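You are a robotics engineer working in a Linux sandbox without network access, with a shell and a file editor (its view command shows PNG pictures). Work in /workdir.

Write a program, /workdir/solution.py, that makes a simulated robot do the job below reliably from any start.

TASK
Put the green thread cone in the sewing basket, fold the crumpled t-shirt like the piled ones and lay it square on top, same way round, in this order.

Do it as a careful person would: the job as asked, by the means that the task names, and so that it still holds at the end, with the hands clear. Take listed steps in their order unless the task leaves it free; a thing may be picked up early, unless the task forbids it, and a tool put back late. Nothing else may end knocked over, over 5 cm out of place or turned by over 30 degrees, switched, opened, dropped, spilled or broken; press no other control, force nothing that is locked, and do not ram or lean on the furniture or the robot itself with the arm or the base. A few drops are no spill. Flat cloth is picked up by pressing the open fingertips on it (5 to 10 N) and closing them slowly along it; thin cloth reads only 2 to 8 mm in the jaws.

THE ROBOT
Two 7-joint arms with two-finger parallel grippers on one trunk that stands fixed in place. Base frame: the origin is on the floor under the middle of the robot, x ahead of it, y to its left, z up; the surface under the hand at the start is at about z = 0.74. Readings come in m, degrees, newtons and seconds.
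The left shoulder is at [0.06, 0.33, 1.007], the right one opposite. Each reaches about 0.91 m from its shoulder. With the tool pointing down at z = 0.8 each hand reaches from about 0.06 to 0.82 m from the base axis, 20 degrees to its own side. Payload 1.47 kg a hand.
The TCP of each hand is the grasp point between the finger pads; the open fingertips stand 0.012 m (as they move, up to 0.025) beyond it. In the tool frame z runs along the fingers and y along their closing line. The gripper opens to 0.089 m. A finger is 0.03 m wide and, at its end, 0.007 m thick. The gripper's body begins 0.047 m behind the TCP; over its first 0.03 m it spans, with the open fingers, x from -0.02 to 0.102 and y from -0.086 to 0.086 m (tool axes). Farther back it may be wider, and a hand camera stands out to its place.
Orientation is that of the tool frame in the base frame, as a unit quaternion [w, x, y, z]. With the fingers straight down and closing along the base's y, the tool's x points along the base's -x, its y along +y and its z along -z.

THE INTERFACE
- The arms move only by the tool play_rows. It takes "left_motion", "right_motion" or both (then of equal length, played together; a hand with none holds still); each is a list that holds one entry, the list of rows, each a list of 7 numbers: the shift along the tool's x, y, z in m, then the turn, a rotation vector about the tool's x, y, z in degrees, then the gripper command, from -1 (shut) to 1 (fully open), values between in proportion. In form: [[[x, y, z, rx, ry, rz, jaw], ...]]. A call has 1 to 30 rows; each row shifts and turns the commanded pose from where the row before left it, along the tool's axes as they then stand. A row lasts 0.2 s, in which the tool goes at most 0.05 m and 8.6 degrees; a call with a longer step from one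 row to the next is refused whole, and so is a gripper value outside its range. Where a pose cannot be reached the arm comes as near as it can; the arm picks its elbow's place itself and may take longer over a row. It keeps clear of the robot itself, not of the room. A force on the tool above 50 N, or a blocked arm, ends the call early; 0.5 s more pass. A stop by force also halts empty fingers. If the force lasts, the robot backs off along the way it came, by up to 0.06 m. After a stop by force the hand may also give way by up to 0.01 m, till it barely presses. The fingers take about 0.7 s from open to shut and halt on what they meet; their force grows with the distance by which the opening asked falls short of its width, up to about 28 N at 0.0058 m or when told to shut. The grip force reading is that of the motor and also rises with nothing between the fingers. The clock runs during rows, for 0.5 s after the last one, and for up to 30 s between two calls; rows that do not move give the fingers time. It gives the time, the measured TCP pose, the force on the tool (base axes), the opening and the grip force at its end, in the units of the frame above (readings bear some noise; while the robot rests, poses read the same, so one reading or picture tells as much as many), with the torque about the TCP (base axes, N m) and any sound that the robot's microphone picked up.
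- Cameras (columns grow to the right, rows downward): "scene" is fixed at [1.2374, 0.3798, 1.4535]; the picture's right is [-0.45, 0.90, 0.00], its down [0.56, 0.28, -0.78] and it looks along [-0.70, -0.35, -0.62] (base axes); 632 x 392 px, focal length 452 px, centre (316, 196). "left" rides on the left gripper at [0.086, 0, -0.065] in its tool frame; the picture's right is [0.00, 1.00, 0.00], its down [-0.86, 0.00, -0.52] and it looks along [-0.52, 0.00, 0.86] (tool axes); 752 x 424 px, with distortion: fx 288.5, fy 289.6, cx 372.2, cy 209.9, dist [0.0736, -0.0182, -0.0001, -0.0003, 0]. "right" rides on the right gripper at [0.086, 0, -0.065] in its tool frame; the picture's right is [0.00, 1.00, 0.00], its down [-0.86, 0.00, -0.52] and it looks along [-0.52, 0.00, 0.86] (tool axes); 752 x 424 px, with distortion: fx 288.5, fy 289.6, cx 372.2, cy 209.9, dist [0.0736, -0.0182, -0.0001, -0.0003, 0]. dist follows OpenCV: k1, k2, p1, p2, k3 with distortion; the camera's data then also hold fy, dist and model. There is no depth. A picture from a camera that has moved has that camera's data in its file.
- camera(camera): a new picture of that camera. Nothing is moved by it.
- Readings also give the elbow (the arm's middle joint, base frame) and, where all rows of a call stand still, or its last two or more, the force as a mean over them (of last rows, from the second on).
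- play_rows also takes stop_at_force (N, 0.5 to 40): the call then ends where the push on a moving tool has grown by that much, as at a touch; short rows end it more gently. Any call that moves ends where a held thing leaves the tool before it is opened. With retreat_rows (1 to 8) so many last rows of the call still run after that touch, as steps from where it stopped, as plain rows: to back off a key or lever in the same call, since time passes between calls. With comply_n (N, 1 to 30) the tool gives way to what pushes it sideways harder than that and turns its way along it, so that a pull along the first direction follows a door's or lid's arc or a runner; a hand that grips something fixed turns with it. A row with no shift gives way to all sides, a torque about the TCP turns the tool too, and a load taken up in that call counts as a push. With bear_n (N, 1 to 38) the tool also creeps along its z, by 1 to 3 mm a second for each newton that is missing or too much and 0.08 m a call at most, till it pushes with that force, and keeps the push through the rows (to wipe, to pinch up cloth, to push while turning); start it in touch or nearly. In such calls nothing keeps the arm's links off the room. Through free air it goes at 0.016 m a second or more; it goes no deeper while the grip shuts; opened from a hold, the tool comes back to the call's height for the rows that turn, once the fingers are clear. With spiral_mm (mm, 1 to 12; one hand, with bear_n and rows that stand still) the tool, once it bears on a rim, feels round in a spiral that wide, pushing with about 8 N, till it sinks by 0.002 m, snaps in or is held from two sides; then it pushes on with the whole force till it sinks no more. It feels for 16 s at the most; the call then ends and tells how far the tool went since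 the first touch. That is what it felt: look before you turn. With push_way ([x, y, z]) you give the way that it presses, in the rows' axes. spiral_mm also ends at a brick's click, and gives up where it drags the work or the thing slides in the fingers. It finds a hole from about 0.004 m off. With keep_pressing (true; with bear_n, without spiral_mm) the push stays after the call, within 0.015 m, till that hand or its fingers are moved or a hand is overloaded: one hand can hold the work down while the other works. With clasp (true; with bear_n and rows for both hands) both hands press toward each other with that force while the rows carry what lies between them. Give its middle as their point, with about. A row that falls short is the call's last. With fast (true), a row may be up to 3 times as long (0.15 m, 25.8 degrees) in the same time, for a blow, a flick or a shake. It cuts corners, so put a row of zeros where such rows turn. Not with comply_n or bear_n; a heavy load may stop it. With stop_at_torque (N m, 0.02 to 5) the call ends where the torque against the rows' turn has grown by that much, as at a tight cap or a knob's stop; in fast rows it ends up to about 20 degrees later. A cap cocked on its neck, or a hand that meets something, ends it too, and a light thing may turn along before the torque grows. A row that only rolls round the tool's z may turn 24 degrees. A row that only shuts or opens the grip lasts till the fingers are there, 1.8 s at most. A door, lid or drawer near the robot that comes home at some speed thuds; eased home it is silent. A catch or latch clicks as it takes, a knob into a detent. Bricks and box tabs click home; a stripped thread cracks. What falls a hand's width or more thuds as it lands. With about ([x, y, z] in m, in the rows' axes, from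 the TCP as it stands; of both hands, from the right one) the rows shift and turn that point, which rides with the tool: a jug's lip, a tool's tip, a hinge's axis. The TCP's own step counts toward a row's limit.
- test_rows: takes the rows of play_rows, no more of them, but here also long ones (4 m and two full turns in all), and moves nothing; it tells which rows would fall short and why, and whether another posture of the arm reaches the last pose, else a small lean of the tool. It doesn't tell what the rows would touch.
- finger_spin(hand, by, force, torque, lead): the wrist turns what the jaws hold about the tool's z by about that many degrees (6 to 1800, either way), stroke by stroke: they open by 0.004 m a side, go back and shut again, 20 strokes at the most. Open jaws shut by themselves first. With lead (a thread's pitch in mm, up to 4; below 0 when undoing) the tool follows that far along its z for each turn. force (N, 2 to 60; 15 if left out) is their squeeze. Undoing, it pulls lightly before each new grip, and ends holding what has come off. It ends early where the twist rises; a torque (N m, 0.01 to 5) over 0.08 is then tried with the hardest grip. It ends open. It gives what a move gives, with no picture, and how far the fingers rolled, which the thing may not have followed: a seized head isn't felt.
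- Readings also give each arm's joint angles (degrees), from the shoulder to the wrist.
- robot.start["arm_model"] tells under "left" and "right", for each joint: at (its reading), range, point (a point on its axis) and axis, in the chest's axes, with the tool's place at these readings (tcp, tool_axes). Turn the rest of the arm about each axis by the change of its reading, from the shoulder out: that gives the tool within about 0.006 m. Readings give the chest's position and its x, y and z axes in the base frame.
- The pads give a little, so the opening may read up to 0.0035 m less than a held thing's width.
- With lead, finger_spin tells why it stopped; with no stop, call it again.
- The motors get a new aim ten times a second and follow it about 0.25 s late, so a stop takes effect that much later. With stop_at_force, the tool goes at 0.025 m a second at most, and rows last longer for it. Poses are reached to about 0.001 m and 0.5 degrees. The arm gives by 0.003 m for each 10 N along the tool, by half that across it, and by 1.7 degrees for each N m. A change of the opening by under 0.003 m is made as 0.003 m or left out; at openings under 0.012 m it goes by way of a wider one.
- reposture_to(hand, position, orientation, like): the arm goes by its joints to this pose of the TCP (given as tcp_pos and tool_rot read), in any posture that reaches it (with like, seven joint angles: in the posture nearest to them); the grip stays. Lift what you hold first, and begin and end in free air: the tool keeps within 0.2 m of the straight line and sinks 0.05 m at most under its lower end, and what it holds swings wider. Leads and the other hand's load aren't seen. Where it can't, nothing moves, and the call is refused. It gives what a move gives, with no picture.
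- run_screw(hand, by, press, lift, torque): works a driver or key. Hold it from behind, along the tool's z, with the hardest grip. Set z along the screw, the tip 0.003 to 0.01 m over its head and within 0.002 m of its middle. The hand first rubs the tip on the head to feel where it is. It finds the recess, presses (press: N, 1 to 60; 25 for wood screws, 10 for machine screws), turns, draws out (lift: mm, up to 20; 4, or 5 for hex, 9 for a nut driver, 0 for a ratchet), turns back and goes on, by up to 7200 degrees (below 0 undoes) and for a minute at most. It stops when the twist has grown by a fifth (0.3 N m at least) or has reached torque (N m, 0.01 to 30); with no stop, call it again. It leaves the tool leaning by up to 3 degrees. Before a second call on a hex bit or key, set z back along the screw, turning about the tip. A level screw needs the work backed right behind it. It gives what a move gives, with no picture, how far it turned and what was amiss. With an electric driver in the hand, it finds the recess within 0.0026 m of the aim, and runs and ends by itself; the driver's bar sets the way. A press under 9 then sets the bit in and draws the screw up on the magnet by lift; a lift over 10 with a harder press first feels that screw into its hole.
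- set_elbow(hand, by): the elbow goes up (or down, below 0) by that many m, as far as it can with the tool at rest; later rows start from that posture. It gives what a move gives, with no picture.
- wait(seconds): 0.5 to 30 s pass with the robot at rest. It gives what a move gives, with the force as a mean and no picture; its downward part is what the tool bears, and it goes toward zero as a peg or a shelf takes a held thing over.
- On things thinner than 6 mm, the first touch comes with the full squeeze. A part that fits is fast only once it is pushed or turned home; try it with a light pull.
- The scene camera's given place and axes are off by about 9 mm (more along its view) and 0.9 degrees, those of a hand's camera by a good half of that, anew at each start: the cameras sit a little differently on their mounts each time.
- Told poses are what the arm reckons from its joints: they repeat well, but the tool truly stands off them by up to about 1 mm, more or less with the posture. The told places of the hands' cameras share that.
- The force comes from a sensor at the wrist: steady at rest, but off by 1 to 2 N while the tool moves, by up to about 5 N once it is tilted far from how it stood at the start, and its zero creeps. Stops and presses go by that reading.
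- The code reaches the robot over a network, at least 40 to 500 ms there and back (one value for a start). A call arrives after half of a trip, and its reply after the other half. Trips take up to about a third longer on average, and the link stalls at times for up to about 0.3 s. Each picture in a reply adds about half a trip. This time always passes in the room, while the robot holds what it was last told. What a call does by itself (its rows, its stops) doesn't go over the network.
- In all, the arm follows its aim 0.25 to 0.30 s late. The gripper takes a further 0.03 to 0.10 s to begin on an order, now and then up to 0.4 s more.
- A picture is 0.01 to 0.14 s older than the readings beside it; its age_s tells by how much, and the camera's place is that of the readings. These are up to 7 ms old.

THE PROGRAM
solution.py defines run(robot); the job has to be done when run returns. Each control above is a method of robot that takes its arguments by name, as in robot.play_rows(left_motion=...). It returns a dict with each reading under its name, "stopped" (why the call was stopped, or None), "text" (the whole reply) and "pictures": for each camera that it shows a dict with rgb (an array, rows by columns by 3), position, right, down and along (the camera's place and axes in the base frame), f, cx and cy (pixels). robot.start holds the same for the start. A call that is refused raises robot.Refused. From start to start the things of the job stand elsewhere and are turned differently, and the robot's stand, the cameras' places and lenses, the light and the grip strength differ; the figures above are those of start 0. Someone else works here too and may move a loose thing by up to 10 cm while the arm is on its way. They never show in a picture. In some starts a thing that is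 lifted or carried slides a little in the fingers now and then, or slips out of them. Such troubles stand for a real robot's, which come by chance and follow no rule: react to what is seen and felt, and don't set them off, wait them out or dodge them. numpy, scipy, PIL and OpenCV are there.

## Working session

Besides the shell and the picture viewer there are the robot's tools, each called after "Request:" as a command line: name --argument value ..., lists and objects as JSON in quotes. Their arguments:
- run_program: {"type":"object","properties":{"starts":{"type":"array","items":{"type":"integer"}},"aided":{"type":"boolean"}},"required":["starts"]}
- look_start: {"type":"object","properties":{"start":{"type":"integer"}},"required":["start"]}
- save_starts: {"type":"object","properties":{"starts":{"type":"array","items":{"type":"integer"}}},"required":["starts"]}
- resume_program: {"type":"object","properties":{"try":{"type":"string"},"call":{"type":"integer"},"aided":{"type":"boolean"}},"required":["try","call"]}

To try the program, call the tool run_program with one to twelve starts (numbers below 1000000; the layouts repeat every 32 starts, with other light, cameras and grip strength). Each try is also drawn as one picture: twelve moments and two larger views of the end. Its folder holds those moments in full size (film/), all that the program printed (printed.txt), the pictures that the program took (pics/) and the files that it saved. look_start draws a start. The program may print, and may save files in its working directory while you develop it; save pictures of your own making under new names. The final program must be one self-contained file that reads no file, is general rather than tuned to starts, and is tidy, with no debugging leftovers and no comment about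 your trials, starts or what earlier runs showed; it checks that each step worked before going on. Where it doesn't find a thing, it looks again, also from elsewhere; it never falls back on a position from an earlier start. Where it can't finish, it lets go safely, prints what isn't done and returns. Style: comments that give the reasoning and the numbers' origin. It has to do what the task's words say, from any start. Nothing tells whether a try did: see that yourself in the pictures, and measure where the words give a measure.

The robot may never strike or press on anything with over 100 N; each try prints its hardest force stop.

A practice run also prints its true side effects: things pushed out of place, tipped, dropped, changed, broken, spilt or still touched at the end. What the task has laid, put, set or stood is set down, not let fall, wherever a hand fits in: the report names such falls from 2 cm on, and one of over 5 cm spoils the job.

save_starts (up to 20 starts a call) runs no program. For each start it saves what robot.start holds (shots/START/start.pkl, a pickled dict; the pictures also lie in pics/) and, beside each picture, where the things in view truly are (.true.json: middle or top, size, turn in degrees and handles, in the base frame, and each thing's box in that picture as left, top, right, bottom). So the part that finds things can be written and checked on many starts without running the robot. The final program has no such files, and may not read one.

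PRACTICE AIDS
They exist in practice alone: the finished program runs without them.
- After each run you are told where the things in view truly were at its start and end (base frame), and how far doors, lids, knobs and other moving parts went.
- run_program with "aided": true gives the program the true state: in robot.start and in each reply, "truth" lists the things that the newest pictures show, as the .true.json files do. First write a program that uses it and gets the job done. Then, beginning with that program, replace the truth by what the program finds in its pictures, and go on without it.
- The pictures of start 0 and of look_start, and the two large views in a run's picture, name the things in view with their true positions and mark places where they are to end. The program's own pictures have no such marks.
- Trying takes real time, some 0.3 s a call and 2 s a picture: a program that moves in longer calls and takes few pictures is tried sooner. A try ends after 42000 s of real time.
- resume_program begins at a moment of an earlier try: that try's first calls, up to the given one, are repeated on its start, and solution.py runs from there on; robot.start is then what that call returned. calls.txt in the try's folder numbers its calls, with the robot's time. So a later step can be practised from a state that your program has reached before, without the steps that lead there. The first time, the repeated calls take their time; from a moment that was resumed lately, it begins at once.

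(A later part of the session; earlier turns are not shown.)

```bash
cd /workdir; cat src/a_core.py src/b_see.py
```

```text
"""Put the thread cone in the basket, then spread, fold and pile the t-shirt."""
import itertools

import cv2
import numpy as np
from scipy.ndimage import gaussian_filter1d
from scipy.optimize import least_squares
from scipy.spatial import cKDTree
from scipy.spatial.transform import Rotation

HANDS = ("left", "right")
SIDE = {"left": 1.0, "right": -1.0}
OTHER = {"left": "right", "right": "left"}
SHOULDER = {h: np.array([0.06, 0.33 * SIDE[h], 1.007]) for h in HANDS}
OPEN = 0.089          # widest opening of the jaws
TIP = 0.025           # fingertips beyond the TCP at openings under about 0.05 m
# The arm, from robot.start["arm_model"]: the wrist centre lies 0.247 m behind
# the TCP and 0.076 m to the side of the tool's axis. Stretched out it is
# 0.649 m from the shoulder, folded up 0.14 m; a margin is kept at both ends.
WRIST_BACK, WRIST_SIDE, SPAN_MIN, SPAN_MAX = 0.247, 0.076, 0.21, 0.625
UPPER_ARM, FOREARM = 0.298, 0.351


class Trouble(Exception):
    """A step did not work out; the caller may look again and retry."""


# ------------------------------------------------------------------ geometry

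def unit(v):
    v = np.asarray(v, float)
    return v / max(np.linalg.norm(v), 1e-9)


def perp(v):
    """v turned a quarter turn to the left."""
    return np.array([-v[1], v[0]])


def heading(v):
    return np.degrees(np.arctan2(v[1], v[0]))


def direction(degrees):
    return np.array([np.cos(np.radians(degrees)), np.sin(np.radians(degrees))])


def dist(a, b):
    return float(np.linalg.norm(np.subtract(a, b)))


def wrap(degrees):
    return (degrees + 180.0) % 360.0 - 180.0


# A pose is seven numbers: the point between the fingertips (x, y, z), the lean
# of the fingers from straight down toward +x and +y and the yaw (degrees), and
# the opening. At yaw 180 the jaws close along y and the camera is on the far
# side; that is also the middle of the last joint's range.
XY, Z, LEAN, YAW, GAP = slice(0, 2), 2, slice(3, 5), 5, 6


def pose(xy, z, yaw, lean=(0.0, 0.0), gap=0.0):
    return np.array([xy[0], xy[1], z, lean[0], lean[1], yaw, gap], float)


def changed(s, xy=None, z=None, yaw=None, lean=None, gap=None):
    s = s.copy()
    for part, value in ((XY, xy), (Z, z), (YAW, yaw), (LEAN, lean), (GAP, gap)):
        if value is not None:
            s[part] = value
    return s


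def tilt(lean):
    return cv2.Rodrigues(np.radians([lean[1], -lean[0], 0.0]))[0]


def axes(s):
    """The tool's axes as columns."""
    c, n = direction(s[YAW])
    return tilt(s[LEAN]) @ np.array([[-c, -n, 0.0], [-n, c, 0.0], [0.0, 0.0, -1.0]])


def tcp(s):
    return s[:3] - TIP * axes(s)[:, 2]


def backed(s, by):
    """The pose drawn back along the fingers."""
    s = s.copy()
    s[:3] -= by * axes(s)[:, 2]
    return s


def azimuth(hand, s):
    """The way that the arm points, seen from above."""
    return heading((backed(s, WRIST_BACK)[:3] - SHOULDER[hand])[:2])


def span(hand, s):
    """Distance from the shoulder to the wrist centre."""
    along = axes(s)[:, 2]
    w = s[:3] - (TIP + WRIST_BACK) * along - SHOULDER[hand]
    ahead = w @ along
    return float(np.hypot(ahead, np.linalg.norm(w - ahead * along) - WRIST_SIDE))


def reachable(hand, s):
    return SPAN_MIN <= span(hand, s) <= SPAN_MAX


def within_reach(hand, s):
    """The pose, its fingers leant away from (or toward) the shoulder as far as the reach asks, or as far as helps."""
    out = unit(s[XY] - SHOULDER[hand][:2])
    sign = 1.0 if span(hand, s) > SPAN_MAX else -1.0
    for extra in np.arange(0.0, 80.0, 2.0):
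        t = changed(s, lean=s[LEAN] + sign * extra * out)
        if reachable(hand, t):
            break
    return t


def far_out(hand, xy, z):
    """Whether a hand would have to lean by more than 70 degrees to get to a place."""
    return span(hand, pose(xy, z, 180.0, 70 * unit(xy - SHOULDER[hand][:2]))) > SPAN_MAX - 0.005


def yaw_strain(hand, s):
    """Roughly the last joint's angle; it ends at 175 degrees either way."""
    return abs(s[YAW] - 180.0 - azimuth(hand, s))


def yaws_closing_along(hand, xy, way):
    """The yaws, nearest to the middle of the range first, at which the jaws close along way."""
    middle = 180.0 + heading(np.asarray(xy) - SHOULDER[hand][:2])
    first = middle + wrap(2 * (heading(way) - 90.0 - middle)) / 2
    second = first + (180.0 if first < middle else -180.0)
    return [yaw for yaw in (first, second) if abs(yaw - middle) < 155.0]


def finger_drop(s):
    """How far the lowest corner of a finger (0.03 m wide, 0.007 m thick) is under the pose's point."""
    R = axes(s)
    return 0.015 * abs(R[2, 0]) + (s[GAP] / 2 + 0.007) * abs(R[2, 1])


def hand_points(s):
    """Corners of the fingertips, then of the knuckles, the gripper's body and its camera, from the data sheet."""
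    outer, half = s[GAP] / 2 + 0.007, 0.05 + s[GAP] * 0.4
    corners = [(x, y, TIP) for x in (-0.012, 0.012) for y in (-outer, outer)]
    corners += [(x, y, -0.02) for x in (-0.015, 0.015) for y in (-outer - 0.014, outer + 0.014)]
    corners += [(x, y, -0.047) for x in (-0.02, 0.03) for y in (-half, 0.0, half)]
    corners += [(x, y, z) for x in (0.065, 0.102) for y in (-0.022, 0.022) for z in (-0.047, -0.085)]
    return tcp(s) + np.array(corners) @ axes(s).T


# The hand as a chain of balls in the tool's axes: x, y, z and radius.
HAND_BALLS = np.array([(0, 0, 0.01, 0.022), (0, 0, -0.03, 0.03), (0, 0.04, -0.07, 0.032), (0, -0.04, -0.07, 0.032),
                       (0.085, 0, -0.068, 0.03), (0.06, 0, -0.12, 0.025), (0, 0, -0.12, 0.055),
                       (0, 0, -0.18, 0.055), (0, 0, -0.25, 0.06)])


def arm_balls(hand, s):
    """Middles and radii of balls that cover hand and forearm, with the elbow up."""
    R, point = axes(s), tcp(s)
    wrist = point - WRIST_BACK * R[:, 2]
    back = SHOULDER[hand] - wrist
    wrist = wrist + WRIST_SIDE * unit(back - (back @ R[:, 2]) * R[:, 2])
    out, length = unit(wrist - SHOULDER[hand]), np.clip(dist(wrist, SHOULDER[hand]), 0.1, 0.645)
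    ahead = (UPPER_ARM ** 2 - FOREARM ** 2 + length ** 2) / (2 * length)
    rise = np.sqrt(max(UPPER_ARM ** 2 - ahead ** 2, 0.0))
    elbow = SHOULDER[hand] + ahead * out + rise * unit((0, 0, 1) - out[2] * out)
    middles = np.vstack([point + HAND_BALLS[:, :3] @ R.T, np.linspace(wrist, elbow, 6)])
    return middles, np.r_[HAND_BALLS[:, 3], [0.06] * 6]


def gap_between(a, b):
    """Free space between two sets of balls."""
    return float((np.linalg.norm(a[0][:, None] - b[0][None], axis=2) - a[1][:, None] - b[1][None]).min())


# -------------------------------------------------------------------- motion

class Arms:
    """Moves the hands through poses and keeps track of what was commanded."""

    def __init__(self, robot):
        self.robot = robot
        self.reading = robot.start
        self.at = {}
        for hand in HANDS:
            self.at[hand] = self.measured(hand, self.width(hand) if self.width(hand) > 0.012 else 0.0)

    def width(self, hand):
        return self.reading[hand + "_gripper_width"]

    def force(self, hand):
        return np.array(self.reading[hand + "_force"], float)

    def holds(self, hand):
        """Empty jaws read 0.0000 m when shut, the thinnest hold of cloth 0.0015 m."""
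        return self.at[hand][GAP] == 0.0 and self.width(hand) > 0.0006

    def measured(self, hand, gap):
        w, x, y, z = self.reading[hand + "_tool_rot"]
        R = Rotation.from_quat([x, y, z, w]).as_matrix()
        along = R[:, 2]
        lean = unit(along[:2]) * np.degrees(np.arctan2(np.hypot(*along[:2]), -along[2]))
        tip = np.array(self.reading[hand + "_tcp_pos"]) + TIP * along
        s = pose(tip, tip[2], heading(-(tilt(lean).T @ R)[:2, 0]), lean, gap)
        # Of the yaws that differ by whole turns, the last joint tells the true one.
        near = 180.0 + azimuth(hand, s) + SIDE[hand] * self.reading[hand + "_joint angles"][6]
        s[YAW] = near + wrap(s[YAW] - near)
        return s

    def picture(self, camera):
        return self.robot.camera(camera=camera)["pictures"][camera]

    def steps(self, paths, step, turn):
        """Poses for each row; both hands pass their waypoints together."""
        rows = {h: [self.at[h]] for h in paths}
        for goals in zip(*paths.values()):
            moves = {h: goal - rows[h][-1] for h, goal in zip(paths, goals)}
            count = 1
            for move in moves.values():
                angle = np.hypot(np.linalg.norm(move[LEAN]), move[YAW]) + 0.3 * np.linalg.norm(move[LEAN])
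                length = np.linalg.norm(move[:3]) + TIP * np.radians(np.linalg.norm(move[LEAN]))
                count = max(count, int(np.ceil(max(length / step, angle / turn) - 1e-6)))
            for hand, move in moves.items():
                first = rows[hand][-1]
                rows[hand] += [first + move * k / count for k in range(1, count + 1)]
        return rows

    @staticmethod
    def encode(poses):
        rows = []
        for a, b in zip(poses, poses[1:]):
            R = axes(a)
            spin = np.degrees(Rotation.from_matrix(R.T @ axes(b)).as_rotvec())
            jaw = np.clip(2 * b[GAP] / OPEN - 1, -1, 1)
            rows.append([float(v) for v in (*(R.T @ (tcp(b) - tcp(a))), *spin, jaw)])
        return [rows]

    def apart(self, **paths):
        """The least free space between the arms on these paths."""
        rows = self.steps(paths, 0.04, 20.0)
        count = len(next(iter(rows.values())))
        left, right = (rows.get(h, [self.at[h]] * count)[1:] for h in HANDS)
        return min(gap_between(arm_balls("left", a), arm_balls("right", b)) for a, b in zip(left, right))

    def feasible(self, **paths):
        """Whether the arms stay apart on these paths and the robot finds no fault with them."""
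        if self.apart(**paths) < 0.005:
            return False
        rows = self.steps(paths, 0.12, 30.0)
        try:
            reply = self.robot.test_rows(**{h + "_motion": self.encode(r[:31]) for h, r in rows.items()})
        except self.robot.Refused:
            return False
        return "short" not in reply["text"]

    def move(self, step=0.045, turn=8.0, touch=None, **paths):
        """Play the paths. With touch (N) a contact ends the move, and True is returned."""
        rows = self.steps(paths, step, turn)
        count = len(next(iter(rows.values()))) - 1
        options = {"stop_at_force": touch} if touch else {}
        for first in range(0, count, 30):
            part = {h: r[first:first + 31] for h, r in rows.items()}
            self.reading = self.robot.play_rows(**{h + "_motion": self.encode(r) for h, r in part.items()}, **options)
            stopped = self.reading["stopped"]
            short = "out of reach" in self.reading["text"]
            for hand, poses in part.items():
                gap = poses[-1][GAP]
                if stopped or short:
                    gap = min(poses, key=lambda s: dist(tcp(s), self.reading[hand + "_tcp_pos"]))[GAP]
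                self.at[hand] = self.measured(hand, gap) if stopped or short else poses[-1]
            if stopped and touch and "as much as was asked" in stopped:
                return True
            if stopped:
                raise Trouble(stopped)
            if short and any(dist(self.at[h][:3], p[-1][:3]) > 0.008 for h, p in part.items()):
                raise Trouble("an arm fell short of its goal")
        return False

    def untwist(self, hand):
        """With the upper arm upright, joints 1 and 3 drift against each other, and in time run into their ends."""
        if abs(self.reading[hand + "_joint angles"][2]) > 18:
            self.reset(hand, self.at[hand])

    def reset(self, hand, s):
        """Go to a pose by the joints, into the plain posture: elbow up, wrist untwisted."""
        x, y, z, w = Rotation.from_matrix(axes(s)).as_quat()
        like = [-SIDE[hand] * azimuth(hand, s), -10.0, 0.0, 115.0, 0.0, 70.0,
                SIDE[hand] * (s[YAW] - 180.0 - azimuth(hand, s))]
        try:
            self.reading = self.robot.reposture_to(hand=hand, position=[float(v) for v in tcp(s)],
                                                   orientation=[float(v) for v in (w, x, y, z)],
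                                                   like=[float(v) for v in like])
        except self.robot.Refused as refusal:
            raise Trouble(str(refusal))
        gap = self.at[hand][GAP]
        self.at[hand] = self.measured(hand, gap) if self.reading["stopped"] else changed(s, gap=gap)


# -------------------------------------------------------------------- seeing

CELL = 0.002          # side of a cell in the maps of the table; about a pixel from 0.55 m up
ORIGIN = np.array([0.08, -1.05])
SHAPE = (560, 1050)   # cells along x and along y: everything that the arms can get near

# Hue (degrees), least saturation and least brightness (of 255). In pictures
# under all lights the shirts had hue 31-45 and saturation over 165, the table
# saturation under 90.
YELLOW, BLUE, GREEN, RED = (28, 56, 128, 45), (192, 225, 95, 50), (95, 165, 80, 22), (-15, 22, 125, 110)


def to_cell(xy):
    """OpenCV's (column, row) of a place in the maps."""
    return ((np.asarray(xy) - ORIGIN) / CELL)[..., ::-1]


def to_place(cell):
    return np.asarray(cell, float)[..., ::-1] * CELL + ORIGIN


def filled(*polygons):
    mask = np.zeros(SHAPE, np.uint8)
    for polygon in polygons:
        cv2.fillPoly(mask, [np.round(to_cell(polygon) * 8).astype(np.int32)], 1, shift=3)
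    return mask > 0


def morph(mask, operation, radius):
    size = 2 * int(round(radius / CELL)) + 1
    disc = cv2.getStructuringElement(cv2.MORPH_ELLIPSE, (size, size))
    return cv2.morphologyEx(mask.astype(np.uint8), operation, disc) > 0


def outlines(mask, least_area):
    """Outer outlines in the base frame, the largest first, each running anticlockwise seen from above."""
    found = cv2.findContours(mask.astype(np.uint8), cv2.RETR_EXTERNAL, cv2.CHAIN_APPROX_NONE)[0]
    found = [to_place(c[:, 0]) for c in found if cv2.contourArea(c) * CELL ** 2 >= least_area]
    found = [c if cv2.contourArea(c.astype(np.float32), True) > 0 else c[::-1] for c in found]
    return sorted(found, key=area, reverse=True)


def area(polygon):
    return cv2.contourArea(np.asarray(polygon, np.float32))


def middle(polygon):
    m = cv2.moments(np.asarray(polygon, np.float32))
    return np.array([m["m10"], m["m01"]]) / m["m00"]


def depth_in(polygon, xy):
    """Distance from a place to the polygon's edge; below zero outside."""
    return cv2.pointPolygonTest(np.asarray(polygon, np.float32), (float(xy[0]), float(xy[1])), True)


def box_around(polygon):
    """Middle, way of the long side, length and width of the smallest box round a polygon."""
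    centre, (a, b), angle = cv2.minAreaRect(np.asarray(polygon, np.float32) * 1000)
    way = direction(angle if a >= b else angle + 90)
    return np.array(centre) / 1000, way, max(a, b) / 1000, min(a, b) / 1000


def rectangle(centre, way, length, width):
    return np.array([centre + i * way * length / 2 + j * perp(way) * width / 2
                     for i, j in ((1, 1), (-1, 1), (-1, -1), (1, -1))])


def coloured(rgb, colour):
    low, high, saturation, brightness = colour
    hsv = cv2.cvtColor(rgb, cv2.COLOR_RGB2HSV_FULL)
    hue = (hsv[..., 0] * (360 / 256) - low) % 360
    return (hue <= high - low) & (hsv[..., 1] >= saturation) & (hsv[..., 2] >= brightness)


class View:
    """A picture with its camera. fix is the camera's shift and turn on its mount, in its own axes."""

    def __init__(self, picture, fix=np.zeros(6)):
        self.picture = picture
        self.rgb = cv2.GaussianBlur(np.ascontiguousarray(picture["rgb"]), (0, 0), 0.7)
        self.K = np.array([[picture["f"], 0, picture["cx"]], [0, picture.get("fy", picture["f"]), picture["cy"]],
                           [0, 0, 1.0]])
        self.lens = np.array(picture.get("dist", np.zeros(5)), float)
        self.mount(fix)

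    def mount(self, fix):
        told = np.array([self.picture[k] for k in ("right", "down", "along")], float).T
        self.position = np.array(self.picture["position"], float) + told @ fix[:3]
        self.axes = told @ cv2.Rodrigues(np.array(fix[3:], float))[0]

    def pixels(self, points):
        local = (np.asarray(points, float) - self.position) @ self.axes
        ahead = local[..., 2]
        x, y = (local[..., i] / np.maximum(ahead, 1e-3) for i in (0, 1))
        r2 = x * x + y * y
        k1, k2, p1, p2, k3 = self.lens
        gain = 1 + r2 * (k1 + r2 * (k2 + r2 * k3))
        u = self.K[0, 0] * (x * gain + 2 * p1 * x * y + p2 * (r2 + 2 * x * x)) + self.K[0, 2]
        v = self.K[1, 1] * (y * gain + p1 * (r2 + 2 * y * y) + 2 * p2 * x * y) + self.K[1, 2]
        # Far outside the picture the lens formula folds back on itself.
        return np.where((r2 < 3.0)[..., None], np.stack([u, v], -1), -1000.0)

    def rays(self, pixels):
        flat = cv2.undistortPoints(np.asarray(pixels, float).reshape(-1, 1, 2), self.K, self.lens)[:, 0]
        return np.c_[flat, np.ones(len(flat))] @ self.axes.T

    def places(self, pixels, z):
        """Where the pixels' rays meet the level z."""
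        rays = self.rays(pixels)
        return self.position[:2] + rays[:, :2] * ((z - self.position[2]) / np.minimum(rays[:, 2:], -1e-3))

    def map(self, z):
        """The picture laid on the level z, black where the camera doesn't see."""
        rows, columns = np.mgrid[:SHAPE[0], :SHAPE[1]]
        points = np.stack([rows * CELL + ORIGIN[0], columns * CELL + ORIGIN[1], np.full(SHAPE, z)], -1)
        return cv2.remap(self.rgb, self.pixels(points).astype(np.float32), None, cv2.INTER_LINEAR)

    def shows(self, outline, z):
        """Whether an outline is whole: it runs neither along the picture's border nor along a black finger."""
        u, v = self.pixels(np.c_[outline, np.full(len(outline), z)]).T
        rows, columns = self.rgb.shape[:2]
        if u.min() < 5 or v.min() < 5 or u.max() > columns - 6 or v.max() > rows - 6:
            return False
        black = cv2.dilate((self.rgb.max(2) < 45).astype(np.uint8), np.ones((11, 11)))
        return (black[v.astype(int), u.astype(int)] * (v > 0.6 * rows)).sum() < 6

    def blobs(self, colour, least):
        """The pixels of each patch of a colour."""
        count, labels, stats, _ = cv2.connectedComponentsWithStats(coloured(self.rgb, colour).astype(np.uint8))
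        return [np.argwhere(labels == k)[:, ::-1].astype(float) for k in range(1, count) if stats[k, 4] >= least]

    def spot(self, colour, near, within):
        """The middle pixel of the largest patch of a colour within so many m of a point, or None."""
        aim = self.pixels(near)
        reach = within * self.K[0, 0] / dist(near, self.position)
        close = [b for b in self.blobs(colour, 8) if dist(b.mean(0), aim) < reach]
        return max(close, key=len).mean(0) if close else None


def near_edge(rgb, xy):
    """The x of the table's near edge: going from a place toward the robot, where the pale, smooth top ends."""
    column, row = to_cell(xy).astype(int)
    band = np.ascontiguousarray(rgb[:row, column - 150:column + 150])
    hsv = cv2.cvtColor(band, cv2.COLOR_RGB2HSV_FULL)
    pale = (hsv[..., 1] < 110) & (hsv[..., 2] > 70)
    level = np.median(hsv[-60:, :, 2][pale[-60:]])
    top = pale & (hsv[..., 2] > 0.78 * level)
    for colour in (YELLOW, BLUE, GREEN):
        top |= coloured(band, colour)
    off = np.nonzero(top.mean(1) < 0.45)[0]
    return ORIGIN[0] + CELL * (off[-1] if len(off) else 0)


def patches(rgb, colour, least_area):
    """Outlines of a colour in a map; specks are dropped, and seams and shadows closed."""
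    mask = morph(coloured(rgb, colour), cv2.MORPH_CLOSE, 0.004)
    return outlines(morph(mask, cv2.MORPH_OPEN, 0.004), least_area)


def mark_on(rgb, outline, colour, least):
    """The middle of what is printed in a colour within an outline, if it has so many cells."""
    cells = np.argwhere(coloured(rgb, colour) & morph(filled(outline), cv2.MORPH_DILATE, 0.01))
    return to_place(np.median(cells, 0)[::-1]) if len(cells) >= least else None


def words_on(rgb, outline):
    """The middle of the lettering. Its thin green strokes blur into the yellow: they are just the greenest cells."""
    cells = np.argwhere(morph(filled(outline), cv2.MORPH_ERODE, 0.014)
                        & (cv2.cvtColor(rgb, cv2.COLOR_RGB2HSV_FULL)[..., 1] > 110))
    red, green, _ = rgb[tuple(cells.T)].T + 1.0
    return to_place(np.median(cells[np.argsort(green / red)[-100:]], 0)[::-1])
```

```bash
cd /workdir; cat src/c_shirt.py src/e_cone.py
```

```text
# ----------------------------------------------------------------- the shirt

# The flat shirt as the hand camera measures it, in m from the middle of the hem
# (up the shirt, across it): hem corner, armpit, the cuff's two corners, neck.
HEM, ARMPIT, CUFF, SLEEVE, NECK = np.array([(0.0, 0.153), (0.251, 0.155), (0.234, 0.189), (0.309, 0.236),
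                                            (0.426, 0.055)])
LENGTH = NECK[0]
FLOWER = np.array([0.304, 0.0])
PATTERN = np.array([p * (1, -1) for p in (HEM, ARMPIT, CUFF, SLEEVE, NECK)] + [NECK, SLEEVE, CUFF, ARMPIT, HEM])


def sampled(polygon, step):
    """Evenly spaced points round an anticlockwise polygon, and their outward normals."""
    closed = np.vstack([polygon, polygon[:1]])
    run = np.r_[0, np.cumsum(np.linalg.norm(np.diff(closed, axis=0), axis=1))]
    at = np.arange(step / 2, run[-1], step)
    points = np.stack([np.interp(at, run, closed[:, i]) for i in (0, 1)], 1)
    along = np.roll(points, -1, 0) - np.roll(points, 1, 0)
    along /= np.maximum(np.linalg.norm(along, axis=1, keepdims=True), 1e-9)
    return points, along[:, ::-1] * (1, -1)


class Frame:
    """Places on the table by their distance from an origin, along a way and to its left."""

    def __init__(self, origin, angle):
        self.origin, self.angle = np.array(origin, float), wrap(angle)
        self.up = direction(angle)
        self.left = perp(self.up)

    def turned(self, local):
        return np.asarray(local, float) @ np.array([self.up, self.left])

    def place(self, local):
        return self.origin + self.turned(local)

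    def local(self, xy):
        return (np.asarray(xy, float) - self.origin) @ np.array([self.up, self.left]).T


class Corner:
    """A corner of the cloth's outline. share is the part of a disc round it that is cloth: 1/4 at a right angle."""

    def __init__(self, xy, inward, share):
        self.xy, self.inward, self.share = xy, inward, share
        self.held = xy + 0.014 * inward       # half a finger's width in: the middle of a pinch on it


class Cloth:
    """The shirt as it lies: its outline and, if it shows, the red dot of its print."""

    def __init__(self, outline, dot):
        self.outline, self.dot = outline, dot
        self.points, self.normals = sampled(gaussian_filter1d(outline, 1.5, axis=0, mode="wrap"), 0.004)
        self.inside = to_place(np.argwhere(filled(outline)[::2, ::2])[:, ::-1] * 2)
        radius = 0.03
        near = cKDTree(self.inside).query_ball_point(self.points, radius)
        self.shares = np.array([len(n) for n in near]) * (2 * CELL) ** 2 / (np.pi * radius ** 2)
        self.inwards = np.array([unit(self.inside[n].mean(0) - p) for n, p in zip(near, self.points)])

    def corner(self, way, near=None, within=np.inf):
        """The corner that stands out farthest along a way, within a distance of a place; or None."""
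        merit = self.points @ unit(way) - 0.15 * self.shares
        if near is not None:
            merit[np.linalg.norm(self.points - near, axis=1) > within] = -np.inf
        i = np.argmax(merit)
        if np.isinf(merit[i]) or (near is not None and self.shares[i] > 0.44):
            return None
        return self.corner_at(i)

    def extremes(self):
        """The two corners farthest apart, and the one that lies farthest from the line between them."""
        apart = np.linalg.norm(self.points[:, None] - self.points[None], axis=2)
        a, b = self.points[list(np.unravel_index(np.argmax(apart), apart.shape))]
        aside = max((self.corner(side * perp(b - a)) for side in (1, -1)), key=lambda c: abs((c.xy - a) @ perp(b - a)))
        return self.corner(a - b), self.corner(b - a), aside

    def corner_at(self, i):
        return Corner(self.points[i], self.inwards[i], self.shares[i])

    def sharpest(self):
        """Corners on all sides, the sharpest first: a heap's sharp corners are true ones, its round ones folds."""
        return sorted((self.corner(direction(angle)) for angle in range(0, 360, 45)), key=lambda corner: corner.share)

    def sleeves(self):
        """Likely tips of sleeves, the surest first. An armpit makes a notch, with the sleeve on its short side."""
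        points, count = self.points, len(self.points)
        hull = np.sort(cv2.convexHull(points.astype(np.float32), returnPoints=False)[:, 0])
        found = []
        for first, last in zip(hull, np.r_[hull[1:], hull[0] + count]):
            bay = points[np.arange(first, last + 1) % count]
            depths = (bay - bay[0]) @ perp(unit(bay[-1] - bay[0]))
            notch = bay[np.argmax(depths)]
            end, onward = min((first, -1), (last, 1), key=lambda e: dist(points[e[0] % count], notch))
            if depths.max() > 0.02 and dist(points[end % count], notch) < 0.13:
                # The corner beside the notch may be the cuff's lower one; the tip is sharper and up to 0.11 m on.
                near = (end + onward * np.arange(-3, 28)) % count
                tip = near[np.argmin(self.shares[near] + 0.0008 * np.arange(len(near)))]
                found.append((depths.max(), notch, self.corner_at(tip)))
        return [(notch, tip) for _, notch, tip in sorted(found, key=lambda sleeve: -sleeve[0])]


class Band:
    """Folded cloth between two long edges that run about along a frame.

    Its own frame starts in the middle of the end behind. bulge is how far any cloth stands out beside the edges."""

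    def __init__(self, cloth, frame):
        local, facing = frame.local(cloth.points), cloth.normals @ frame.left
        low, high = local[:, 0].min(), local[:, 0].max()
        inner = (local[:, 0] > low + 0.02) & (local[:, 0] < high - 0.04)
        edges = [local[inner & (side * facing > 0.7)] for side in (1, -1)]
        if min(map(len, edges)) < 15:
            raise Trouble("the folded shirt has no straight edges")
        left, right = (np.polyfit(*edge.T, 1) for edge in edges)
        slope, offset = (left + right) / 2
        frame = Frame(frame.place((low, offset + slope * low)), frame.angle + np.degrees(np.arctan(slope)))
        local = frame.local(cloth.points)
        end = np.median(local[(local[:, 0] < 0.04) & (abs(local[:, 1]) < 0.065), 0])
        self.frame = Frame(frame.place((end, 0)), frame.angle)
        self.length, self.width = local[:, 0].max() - end, np.polyval(left - right, (low + high) / 2)
        self.bulge = abs(local[:, 1]).max() - self.width / 2
        self.centre = self.frame.place((self.length / 2, 0))


class Fit:
    """The flat pattern laid over the cloth so that as much of its edge as possible runs along the cloth's."""

    STEP = 0.008
    points, normals = sampled(PATTERN, STEP)

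    def __init__(self, cloth, guess=None):
        self.cloth = cloth
        # An edge point counts as near only if it also faces the same way.
        self.tree = cKDTree(np.c_[cloth.points, 0.015 * cloth.normals])
        self.frame = max((self.refined(frame) for frame in ([guess] if guess else self.guesses())), key=self.score)
        self.on_edge = self.nearest(self.frame)[0] < 0.011

    def guesses(self):
        """Each pair of like-facing edge points votes for a place of the pattern, at each of 72 angles."""
        centre = np.array([0.55 * LENGTH, 0.0])
        low = middle(self.cloth.outline) - 0.3
        votes = []
        for angle in range(0, 360, 5):
            frame = Frame((0, 0), angle)
            i, j = np.nonzero(frame.turned(self.normals) @ self.cloth.normals.T > 0.94)
            cells = (self.cloth.points[j] - frame.turned(self.points - centre)[i] - low) / 0.01
            count = np.histogram2d(*cells.T, bins=60, range=[(0, 60)] * 2)[0].astype(np.float32)
            count = cv2.GaussianBlur(count, (0, 0), 0.8)
            peaks = np.argwhere((count == cv2.dilate(count, np.ones((5, 5)))) & (count > 0.6 * count.max()))
            votes += [(count[tuple(p)], low + 0.01 * (p + 0.5) - frame.turned(centre), angle) for p in peaks]
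        votes.sort(key=lambda vote: -vote[0])
        return [Frame(origin, angle) for _, origin, angle in votes[:60]]

    def nearest(self, frame):
        return self.tree.query(np.c_[frame.place(self.points), 0.015 * frame.turned(self.normals)])

    def refined(self, frame):
        for reach in (0.016, 0.013, 0.010, 0.008, 0.008):
            apart, j = self.nearest(frame)
            weight = 1 / (1 + (apart / reach) ** 4)
            arm, normal = frame.turned(self.points), frame.turned(self.normals)
            A = np.c_[normal, arm[:, 0] * normal[:, 1] - arm[:, 1] * normal[:, 0]]
            miss = ((self.cloth.points[j] - frame.origin - arm) * normal).sum(1)
            step = np.linalg.solve(A.T @ (A * weight[:, None]) + np.diag([0.5, 0.5, 0.02]), A.T @ (miss * weight))
            frame = Frame(frame.origin + step[:2], frame.angle + np.degrees(step[2]))
        return frame

    def area_outside(self, frame):
        """Cloth more than 0.01 m outside of the pattern, in square metres."""
        local = frame.local(self.cloth.inside[::4])
        apart, j = cKDTree(self.points).query(local)
        out = (apart > 0.01) & (((local - self.points[j]) * self.normals[j]).sum(1) > 0)
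        return out.sum() * 4 * (2 * CELL) ** 2

    def shows_print(self, frame):
        return self.cloth.dot is not None and dist(self.cloth.dot, frame.place(FLOWER)) < 0.03

    def score(self, frame):
        edge = (1 / (1 + (self.nearest(frame)[0] / 0.01) ** 4)).sum() * self.STEP
        return edge - 15 * self.area_outside(frame) + 0.15 * self.shows_print(frame)

    def share(self, where):
        """The part of the pattern's edge, where a condition on (up, across) holds, that was found."""
        return self.on_edge[where(*self.points.T)].mean()

    def face_up(self):
        """Whether the front is on top; None if the chest is not spread out enough to tell."""
        chest = self.frame.place([FLOWER + (0.06, 0.0), FLOWER + (0.0, 0.05), FLOWER - (0.0, 0.05)])
        if min(depth_in(self.cloth.outline, p) for p in chest) < 0.0:
            return None
        return True if self.shows_print(self.frame) else False if self.cloth.dot is None else None

    def hem_corner(self, side):
        return self.cloth.corner(self.frame.turned((-1, side)), self.frame.place(HEM * (1, side)), 0.05)

    def sleeve_tip(self, side):
        return self.cloth.corner(self.frame.turned((0.35, side)), self.frame.place(SLEEVE * (1, side)), 0.07)

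    def side_edge(self, side, low, high):
        """How far out the cloth's edge lies on one side, at each of its points between two lengths from the hem."""
        up, across = self.frame.local(self.cloth.points).T
        return side * across[(up > low) & (up < high) & (side * across > 0.03)
                             & (side * self.cloth.normals @ self.frame.left > 0.5)]

    def side_share(self, side, low, high):
        return self.share(lambda up, across: (up > low) & (up < high) & (side * across > 0.05))

    def shows_hem(self):
        """Folded front to back, the shirt has a straight end of the same width, but no sleeves stand out."""
        return (self.share(lambda up, across: up < 0.002) > 0.7 and np.ptp(self.cloth.points @ self.frame.left) > 0.36
                and min(self.side_share(side, 0.002, 0.1) for side in (1, -1)) > 0.7)

    def shows_sleeves(self):
        """One sleeve and its shoulder in full are enough to tell where the other one's tip is."""
        return self.score(self.frame) > 0.55 and (
            max(self.side_share(side, CUFF[0], LENGTH) for side in (1, -1)) > 0.55 or self.shows_hem())


# ------------------------------------------------------------------ the cone

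class ConeJob:
    def __init__(self, bench):
        self.bench, self.arms = bench, bench.arms

    def see(self, view):
        """Place of the cone in a picture, and its way if it looks long from there; or None."""
        bench, z = self.bench, self.bench.table + 0.035
        for blob in sorted(view.blobs(GREEN, 40), key=len, reverse=True):
            places = view.places(blob, z)
            centre, way, length, width = box_around(places)
            # Seen from above it is 0.048 m across, from the side 0.07 m long; walls and lettering are neither.
            if 0.025 < width < 0.075 and length < 0.17 and bench.edge - 0.03 < centre[0] < bench.edge + 0.7:
                return places.mean(0), way if length > 1.35 * width else None
        return None

    def find(self):
        """Search the table, then look straight down on the cone: only a lying one looks long from there."""
        bench = self.bench
        for shift in ((-0.08, -0.1), (0.0, 0.3), (0.0, -0.4), (0.2, 0.0), (-0.2, 0.0)):
            place = bench.centre + shift
            found = self.see(bench.look(nearer_hand(place), place, 0.66))
            for _ in range(3):
                if found is None:
                    break
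                place = found[0]
                found = self.see(bench.look(nearer_hand(place), place, 0.36))
                if found and dist(found[0], place) < 0.025:
                    return found
        raise Trouble("the thread cone is not to be seen")

    def grips(self, hand, xy, way):
        """Grips round the middle of a standing cone or across a lying one, with the fingers clear of the shirt."""
        bench = self.bench
        if way is not None:
            options = bench.grips(hand, xy, perp(way), 0.075, bench.table + 0.004, slack=0)
        else:
            options = bench.grips(hand, xy, perp(xy - SHOULDER[hand][:2]), 0.075, bench.table + 0.022, slack=90)

        def on_shirt(s):
            return self.shirt is not None and max(depth_in(self.shirt.outline, p) for p in hand_points(s)[:4]) > -0.005

        return sorted((s for _, s in options if np.linalg.norm(s[LEAN]) <= 30), key=on_shirt)

    def setting_down(self, hand, grip, xy, goal):
        """The grip carried from xy to a goal. It may turn about the vertical only, so the cone stays upright."""
        options = []
        for turn in range(-120, 121, 15):
            frame = Frame(goal, turn)
            s = changed(grip, xy=frame.place(grip[XY] - xy), yaw=grip[YAW] + turn, lean=frame.turned(grip[LEAN]))
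            if all(reachable(hand, changed(s, z=s[Z] + lift)) for lift in (0.0, 0.09)) and yaw_strain(hand, s) < 140:
                options.append(s)
        return min(options, key=lambda s: yaw_strain(hand, s), default=None)

    def plan(self, xy, way):
        """Hand, grip and goal: the basket if one hand reaches both, else a free place that both hands reach."""
        bench = self.bench
        goals = [middle(bench.basket)]
        between = [np.array([x, y]) for x in np.arange(bench.edge + 0.06, 0.62, 0.02) for y in np.arange(-0.2, 0.3, 0.02)]
        things = [outline for outline, _ in bench.obstacles()] + ([self.shirt.outline] if self.shirt else [])
        between = [p for p in between if max(depth_in(outline, p) for outline in things) < -0.055]
        goals += sorted(between, key=lambda p: max(dist(p, SHOULDER[h][:2]) for h in HANDS))[:5]
        for goal in goals:
            for hand in HANDS:
                for grip in self.grips(hand, xy, way)[:6]:
                    high = changed(grip, z=grip[Z] + 0.09)
                    if reachable(hand, high) and self.setting_down(hand, grip, xy, goal) is not None:
                        return hand, grip, goal
        raise Trouble("the thread cone is out of reach")

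    def carry(self, xy, way):
        bench, arms = self.bench, self.arms
        hand, grip, goal = self.plan(xy, way)
        into_basket = depth_in(bench.basket, goal) > 0
        # 0.09 m takes the fingertips over the cone, and the cone's foot over the heap and the basket's rim.
        above = changed(grip, z=grip[Z] + 0.09)
        bench.go_alone(hand, above)
        found = self.see(bench.view(hand))
        if found is None or dist(found[0], xy) > 0.022:
            raise Trouble("the thread cone has moved")
        arms.move(step=0.03, **{hand: [changed(grip, z=grip[Z] + 0.07)]})
        if arms.move(touch=8.0, **{hand: [grip]}):
            raise Trouble("the fingers met something on their way down")
        arms.move(**{hand: [changed(grip, gap=0.0)]})
        if arms.width(hand) < 0.015:
            raise Trouble("the hand missed the thread cone")
        down = self.setting_down(hand, changed(grip, gap=0.0), xy, goal)
        arms.move(step=0.03, **{hand: [changed(above, gap=0.0), changed(down, z=above[Z])]})
        if into_basket:
            self.follow_basket(hand, down)
            down = changed(down, xy=arms.at[hand][XY])
        if arms.width(hand) < 0.015:
            raise Trouble("the thread cone slipped out of the fingers")
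        arms.move(step=0.02, **{hand: [changed(down, z=down[Z] + 0.03)]})
        arms.move(touch=3.0, **{hand: [changed(down, z=down[Z] - 0.012)]})
        loose = changed(arms.at[hand], gap=arms.width(hand) + 0.025)
        arms.move(step=0.03, **{hand: [loose] * 3 + [changed(loose, z=above[Z] + 0.01)]})

    def follow_basket(self, hand, down):
        """From above the basket: see that it is still there, and go after it if it isn't."""
        bench, was = self.bench, middle(self.bench.basket)
        view = bench.view(hand)
        blobs = view.blobs(BLUE, 300)
        if blobs:
            seen = box_around(view.places(np.vstack(blobs), bench.table + BASKET_HEIGHT))[0]
            # The fingers hide its near part, which shifts what is seen of it by up to 0.03 m.
            if dist(seen, was) > 0.035:
                bench.basket = bench.basket + seen - was
                self.arms.move(step=0.03, **{hand: [changed(self.arms.at[hand], xy=down[XY] + seen - was)]})

    def run(self):
        bench = self.bench
        self.shirt = bench.look_at_cloth(height=0.02)
        for _ in range(8):
            try:
                xy, way = self.find()
                if depth_in(bench.basket, xy) > -0.1:
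                    bench.see_basket(bench.look("left", middle(bench.basket), 0.5))
                if depth_in(bench.basket, xy) > 0.015:
                    return
                self.carry(xy, way)
            except Trouble:
                bench.let_go()
        raise Trouble("the thread cone is not in the basket")
```

```bash
cd /workdir; cat src/d_bench.py
```

```text
# ------------------------------------------------------------- the workplace

BASKET_HEIGHT, CONE_HEIGHT = 0.05, 0.086      # as the cameras measure them
# The ray, in the tool's axes, through the middle of that part of a hand camera's
# picture which the open fingers leave free (rows 0 to 268), and the camera's place.
FREE_RAY, CAMERA = unit((-0.325, 0.0, 0.98)), np.array([0.086, 0.0, -0.065])


def nearer_hand(xy):
    return "left" if xy[1] > 0.1 else "right"


class Pile:
    """The folded shirts. Their frame lies in the middle, and points to the collar."""

    def __init__(self, frame, length, width, dot):
        self.frame, self.length, self.width, self.dot = frame, length, width, dot
        self.centre, self.outline = frame.origin, rectangle(frame.origin, frame.up, length, width)

    def moved(self, frame):
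        return Pile(frame, self.length, self.width, frame.place(self.frame.local(self.dot)))


class Bench:
    """Knows where things are, and moves the hands among them."""

    def __init__(self, robot):
        self.arms = Arms(robot)
        self.fix = {hand: np.zeros(6) for hand in HANDS}
        self.table = 0.74                     # until a hand has felt it
        self.pile_level = self.table + 0.035  # of the pile's print, until the camera has measured it
        self.pile = self.basket = None
        self.edge = 0.3
        self.centre = np.array([0.55, 0.0])   # of the free room between basket and pile

    @property
    def pile_top(self):
        """The pile's rounded edges and its collar stand a little higher than its print."""
        return self.pile_level + 0.008

    # ---- moving

    def obstacles(self):
        """Outlines with the height of their tops."""
        found = [(self.pile.outline, self.pile_top)] if self.pile else []
        if self.basket is not None:
            found += [(self.basket, self.table + BASKET_HEIGHT),
                      (rectangle(middle(self.basket), direction(0), 0.07, 0.07), self.table + CONE_HEIGHT + 0.01)]
        return found

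    def clear(self, s):
        """Whether the hand keeps off table, pile and basket in this pose."""
        points = hand_points(s)
        if points[8:, 2].min() < self.table + 0.02:
            return False
        for outline, top in self.obstacles():
            for i, p in enumerate(points):
                # Fingertips may press on a top; the rest of the hand stays over it. Outlines are good to 0.008 m.
                if p[2] < top + (-0.005 if i < 4 else 0.002) and depth_in(outline, p) > -0.008:
                    return False
        return True

    def rest(self, hand):
        """A pose beside the work, out of the other arm's way and out of its camera's."""
        y = SIDE[hand] * max(0.3, SIDE[hand] * self.centre[1] + 0.37)
        return pose((0.42, y), self.table + 0.3, 180.0 + 25 * SIDE[hand], gap=OPEN)

    def go_alone(self, hand, goal):
        """Take one hand to a pose, and the other to rest: farther out than usual if the first needs the room."""
        other, busy = OTHER[hand], arm_balls(hand, goal)
        aside = self.rest(other)
        for _ in range(4):
            if gap_between(busy, arm_balls(other, aside)) < 0.08:
                aside[XY] += (-0.02, 0.05 * SIDE[other])
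        self.go(**{hand: goal, other: aside})

    def raised(self, hand, s, height=0.15):
        return within_reach(hand, changed(s, z=max(s[Z], self.table + height)))

    def routes(self, goals):
        """Ways to the goals over the things on the table: directly or by way of rest, both at once or in turn."""
        def orders(legs):
            yield [dict(zip(legs, poses)) for poses in zip(*legs.values())]
            for hands in itertools.permutations(legs) if len(legs) == 2 else ():
                yield [{hand: s} for hand in hands for s in legs[hand]]

        at = self.arms.at
        leave = {h: [self.raised(h, at[h]), self.rest(h)] for h in goals}
        arrive = {h: [self.raised(h, s), s] for h, s in goals.items()}
        for stations in itertools.chain(orders({h: leave[h][:1] + arrive[h] for h in goals}),
                                        (a + b for a in orders(leave) for b in orders(arrive))):
            paths = {h: [at[h]] for h in goals}
            for station in stations:
                for hand, path in paths.items():
                    path.append(station.get(hand, path[-1]))
            yield {h: path[1:] for h, path in paths.items()}

    def go(self, **goals):
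        """Take empty hands to poses."""
        arms = self.arms
        if "left" in goals and arms.reading["left_joint angles"][0] > 40 and azimuth("left", goals["left"]) > -20:
            # Drawn straight back from across the table, the left arm would put its elbow out, where a wall may be.
            arms.move(left=[self.raised("left", arms.at["left"], 0.2)])
            arms.reset("left", self.rest("left"))
        for attempt in range(2):
            for paths in self.routes(goals):
                if arms.feasible(**paths):
                    arms.move(**paths)
                    for hand, goal in goals.items():
                        if goal[Z] > self.table + 0.22:
                            arms.untwist(hand)
                    return
            if attempt == 0:
                # Long moves can wind an arm up; it is unwound at its resting place.
                arms.move(**{h: [self.raised(h, arms.at[h])] for h in goals})
                for hand in HANDS:
                    if not arms.holds(hand):
                        arms.reset(hand, self.rest(hand))
        raise Trouble("no way for the %s hand" % " and the ".join(goals))

    def grips(self, hand, xy, way, gap, z=None, slack=45):
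        """Poses that pinch at xy, closing along way or up to slack degrees off it, each with a cost; the best first.

        The hand leans only about its closing line, so that both fingertips touch."""
        found = []
        for twist in range(-slack, slack + 1, 15):
            for yaw in yaws_closing_along(hand, xy, direction(heading(way) + twist)):
                for lean in (-20, -10, 0, 10, 20, 30, 40):
                    camera = -direction(yaw)
                    s = pose(xy + camera * 0.012 * np.clip(lean / 20, -1, 1), 0.0, yaw, lean * camera, gap)
                    s[Z] = (self.table if z is None else z) + 0.001 + 0.8 * finger_drop(s)
                    cost = abs(twist) + 0.8 * abs(lean) + 0.15 * yaw_strain(hand, s) - 8 * SIDE[hand] * camera[1]
                    if reachable(hand, s) and yaw_strain(hand, s) < 150:
                        found.append((cost, s))
        return [(cost, s) for cost, s in sorted(found, key=lambda option: option[0]) if self.clear(s)]

    def edge_grips(self, hand, xy, inward, gap, slack):
        """Grips on an edge, as cost and [open pose, shut pose].

        The inner finger stays where it presses, and the outer one sweeps the edge up to it."""
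        found = []
        for cost, grip in self.grips(hand, xy, inward, gap, slack=slack):
            closing = axes(grip)[:2, 1]
            opened = changed(grip, xy=grip[XY] - closing * np.sign(closing @ inward) * (gap / 2 - 0.002))
            if self.clear(opened):
                found.append((cost, [opened, changed(grip, gap=0.0)]))
        return found

    def pair(self, xy, height, half, yaws, lean, angle=0.0):
        """Poses for both hands, either side of a place. Close together, they lean apart to make room."""
        across = direction(angle + 90)
        found = {}
        for hand in HANDS:
            out = SIDE[hand] * across
            s = within_reach(hand, pose(xy + half * out, self.table + height, yaws[hand] + angle,
                                        lean * direction(angle) - (10 if half < 0.13 else 3) * out))
            plain = 180.0 + azimuth(hand, s)
            s[YAW] = np.clip(s[YAW], plain - 140, plain + 140)
            while not self.clear(s):
                s[Z] += 0.005
            found[hand] = s
        return found

    def through(self, *stations, **options):
        """Move both hands through pairs of poses."""
        return self.arms.move(**{hand: [poses[hand] for poses in stations] for hand in HANDS}, **options)

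    def best_pair(self, options):
        """Of each hand's paths, listed with their costs, the cheapest two that leave the arms room; or None."""
        left, right = ([(cost, path, [arm_balls(hand, s) for s in path]) for cost, path in options[hand][:50]]
                       for hand in HANDS)
        for a, b in sorted(itertools.product(left, right), key=lambda pair: pair[0][0] + pair[1][0]):
            if all(gap_between(*balls) > 0.022 for balls in zip(a[2], b[2])):
                return a[0] + b[0], {"left": a[1], "right": b[1]}
        return None

    def press(self, **goals):
        """Lower hands the last bit on to the cloth; one that meets a thick layer stays on top of it."""
        arms = self.arms
        while goals and arms.move(touch=12.0, **{h: [s] for h, s in goals.items()}):
            del goals[max(goals, key=lambda h: arms.force(h)[2])]

    def pinch(self, grips, ends=None):
        """Press the open fingertips on the cloth and shut them; with ends, the hands slide there as they shut.

        Returns whether they all got hold."""
        arms = self.arms
        self.go(**{h: changed(s, z=s[Z] + 0.02) for h, s in grips.items()})
        self.press(**grips)
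        paths = {}
        for hand in grips:
            s = arms.at[hand]
            shift = ends[hand][XY] - grips[hand][XY] if ends else np.zeros(2)
            paths[hand] = [changed(s, xy=s[XY] + shift * k, gap=s[GAP] * (1 - k)) for k in (0.25, 0.5, 0.75, 1, 1)]
        arms.move(**{h: path if ends else path[-1:] for h, path in paths.items()})
        return all(arms.holds(hand) for hand in grips)

    def pinch_edge(self, paths):
        """Pinch with both hands by the first two poses of their paths. After a miss they let go, and False is returned."""
        if self.pinch({h: path[0] for h, path in paths.items()}, {h: path[1] for h, path in paths.items()}):
            return True
        self.release(*HANDS)
        return False

    def release(self, *hands):
        """Open a little and draw the fingers straight out of the cloth."""
        paths = {}
        for hand in hands:
            s = changed(self.arms.at[hand], gap=0.03)
            out = within_reach(hand, backed(s, 0.05))
            paths[hand] = [s, out, within_reach(hand, changed(out, z=out[Z] + 0.06))]
        self.arms.move(step=0.03, **paths)

    def let_go(self):
        """After a mishap: put down what the hands hold, and take them to their resting places."""
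        arms = self.arms
        for hand in HANDS:
            try:
                if arms.holds(hand):
                    s = arms.at[hand]
                    xy = np.clip(s[XY], self.centre - (0.1, 0.1), self.centre + (0.02, 0.1))
                    if s[Z] > self.table + 0.06:
                        arms.move(**{hand: [within_reach(hand, changed(s, xy=xy, z=self.table + 0.13, lean=(0, 0)))]})
                        arms.move(touch=5.0, **{hand: [changed(arms.at[hand], z=self.table + 0.02)]})
                s = changed(arms.at[hand], gap=max(arms.width(hand) + 0.02, 0.03))
                s[GAP] = min(s[GAP], OPEN)
                arms.move(**{hand: [s, s, within_reach(hand, changed(s, z=max(s[Z], self.table + 0.15)))]})
                arms.reset(hand, self.rest(hand))
            except (Trouble, arms.robot.Refused):
                continue

    # ---- looking

    def view(self, hand):
        return View(self.arms.picture(hand), self.fix[hand])

    def look_pose(self, hand, xy, distance):
        """A pose that has a place in the middle of the camera's free view, as near straight down as the arm reaches."""
        out = unit(xy - SHOULDER[hand][:2])
        for extra in (0, 4, -4, 8, -8, 12, -12, 16, -16, 20, -20, 25, -25, 30, -30, 40):
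            s = pose((0, 0), 0, 180.0, np.array([18.0, 0.0]) + extra * out, OPEN)
            s[:3] = np.r_[xy, self.table] - axes(s) @ (distance * FREE_RAY + CAMERA - (0, 0, TIP))
            if SPAN_MIN + 0.05 < span(hand, s) < SPAN_MAX - 0.02:
                return s
        raise Trouble("the %s camera can't be brought over a place" % hand)

    def look(self, hand, xy, distance=0.6):
        goal = self.look_pose(hand, np.asarray(xy), distance)
        if self.arms.holds(OTHER[hand]):
            self.go(**{hand: goal})
        else:
            self.go_alone(hand, goal)
        return self.view(hand)

    def see_basket(self, view):
        """Update the basket's outline, if the picture shows all of it: its rim is a full rectangle."""
        for outline in patches(view.map(self.table + BASKET_HEIGHT), BLUE, 0.012):
            centre, way, length, width = box_around(outline)
            if 0.16 < length < 0.24 and 0.12 < width < 0.2 and view.shows(outline, self.table + BASKET_HEIGHT):
                self.basket = rectangle(centre, way, length, width)
                return True
        return False

    def see_pile(self, view):
        """Update the pile: a yellow rectangle with the print's red dot in its middle and green words under that."""
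        rgb = view.map(self.pile_level)
        for outline in patches(rgb, YELLOW, 0.03):
            centre, way, length, width = box_around(outline)
            dot = mark_on(rgb, outline, RED, 15)
            if (dot is not None and dist(dot, centre) < 0.04 and length < 0.3
                    and area(outline) > 0.82 * length * width and view.shows(outline, self.pile_level)):
                words = words_on(rgb, outline)
                if abs(way @ unit(dot - words)) < 0.7:
                    way, length, width = perp(way), width, length
                self.pile = Pile(Frame(centre, heading(way * np.sign(way @ (dot - words)))), length, width, dot)
                return True
        return False

    def cloth_in(self, view, height=0.005):
        """The largest piece of yellow on the table that is not the pile, or None."""
        z = self.table + height
        rgb = view.map(z)
        rgb[:max(0, int(to_cell((self.edge - 0.06, 0))[1]))] = 0
        corners = [np.r_[p, level] for p in self.pile.outline for level in (self.table, self.pile_top)]
        hidden = cv2.convexHull(view.places(view.pixels(corners), z).astype(np.float32))[:, 0]
        rgb[morph(filled(hidden), cv2.MORPH_DILATE, 0.004)] = 0
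        near = [o for o in patches(rgb, YELLOW, 0.004) if dist(middle(o), self.centre) < 0.45]
        return Cloth(near[0], mark_on(rgb, near[0], RED, 15)) if near else None

    def look_at_cloth(self, xy=None, distance=0.64, height=0.005):
        """Look at the shirt; again, and from farther off, if a part of it is out of the picture."""
        xy = self.centre if xy is None else xy
        for attempt in range(3):
            view = self.look("right", xy, min(distance + 0.05 * attempt, 0.72))
            cloth = self.cloth_in(view, height)
            if cloth and (attempt == 2 or view.shows(cloth.outline, self.table + height)):
                return cloth
            xy = (cloth.outline.min(0) + cloth.outline.max(0)) / 2 if cloth else self.centre - (0.1 * attempt, 0.1)
        raise Trouble("the shirt is not to be seen")

    def look_at_packet(self, frame):
        """The folded shirt as a band from its crease on, which is about where a frame is."""
        # Its rounded edges stand about 0.012 m over the table.
        packet = Band(self.look_at_cloth(frame.place((0.11, 0)), 0.45, 0.012), frame)
        if max(abs(packet.length - self.pile.length), abs(packet.width - self.pile.width)) > 0.032 or packet.bulge > 0.018:
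            raise Trouble("the folded shirt is out of shape")
        return packet

    # ---- getting to know the place

    def survey(self):
        """Find basket, pile and the table's near edge, and the free room between them."""
        arms = self.arms
        for hand in HANDS:
            arms.reset(hand, pose((0.45, 0.26 * SIDE[hand] - 0.04), self.table + 0.46, 180.0, (22, 0)))
        for hand, see, y in (("left", self.see_basket, 0.38), ("right", self.see_pile, -0.4)):
            for place in ((0.55, y), (0.7, y), (0.4, y), (0.55, y / 2), (0.55, 1.4 * y)):
                self.go(**{hand: self.look_pose(hand, np.array(place), 0.68)})
                if see(self.view(hand)):
                    break
            else:
                raise Trouble("the %s is not to be seen" % ("basket" if hand == "left" else "pile"))
        self.centre[1] = (self.basket[:, 1].min() + self.pile.outline[:, 1].max()) / 2
        self.calibrate()
        view = self.look("right", (0.45, self.centre[1]), 0.64)
        self.edge = near_edge(view.map(self.table), (0.55, self.centre[1]))
        self.centre[0] = self.hem_line() + LENGTH / 2

    def hem_line(self):
        """The x where the flat shirt begins: on the table, and not so near that the arms are cramped."""
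        return max(self.edge + 0.02, 0.34)

    def folding_place(self):
        """Where the flat shirt is to lie: clear of pile and basket, and as near the middle as that allows.

        Each side is folded by both hands, so each arm has to reach across to the other's hem corner. Before
        that, both have to hold the hem over the collar's place; high up they reach 0.87 m from the shoulder."""
        def cost(frame):
            inside = max(depth_in(outline, p) for outline, _ in self.obstacles() for p in frame.place(Fit.points[::3]))
            stretch = max(dist(frame.place((LENGTH, SIDE[h] * HEM[1])), SHOULDER[h][:2]) for h in HANDS)
            return (6 * max(0.0, inside + 0.045) + abs(frame.origin[1]) + 0.3 * abs(frame.place(FLOWER)[1])
                    + 0.003 * abs(frame.angle) + 3 * max(0.0, stretch - 0.87))

        return min((Frame((max(self.edge + 0.02 + HEM[1] * abs(direction(angle)[1]), self.hem_line()), y), angle)
                    for angle in range(-20, 21, 5) for y in self.centre[1] + np.arange(-0.15, 0.151, 0.01)), key=cost)

    def calibrate(self):
        """Find how the right camera sits on its mount, and the pile's height, from views of the pile's red dot."""
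        dot = np.r_[self.pile.dot, self.pile_level]
        facing = 180.0 + heading(dot[:2] - SHOULDER["right"][:2])
        seen = []
        for turn, height, aside in ((0, 0.36, 0.12), (-80, 0.34, 0.0), (-80, 0.13, 0.0), (0, 0.13, 0.0),
                                    (80, 0.13, 0.0), (80, 0.34, 0.0), (0, 0.36, -0.12)):
            s = pose(dot[:2] + aside * direction(facing - 90), dot[2] + height, facing + turn, gap=OPEN)
            self.go(right=within_reach("right", s))
            view = View(self.arms.picture("right"))
            pixel = view.spot(RED, dot, 0.04)
            if pixel is not None:
                seen.append((view, pixel))

        def misses(x):
            for view, _ in seen:
                view.mount(x[:6])
            # In units of the errors to expect: half a pixel; 5 mm and 0.01 rad on the mount; 0.02 m for the dot.
            return np.r_[np.ravel([view.pixels(x[6:]) - pixel for view, pixel in seen]) / 0.5,
                         x[:3] / 0.005, x[3:6] / 0.01, (x[6:] - dot) / 0.02]

        if len(seen) >= 4:
            x = least_squares(misses, np.r_[np.zeros(6), dot], loss="soft_l1", x_scale=0.01).x
            self.fix["right"], self.pile_level = x[:6], x[8]
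        self.see_pile(self.look("right", self.pile.centre, 0.45))
```

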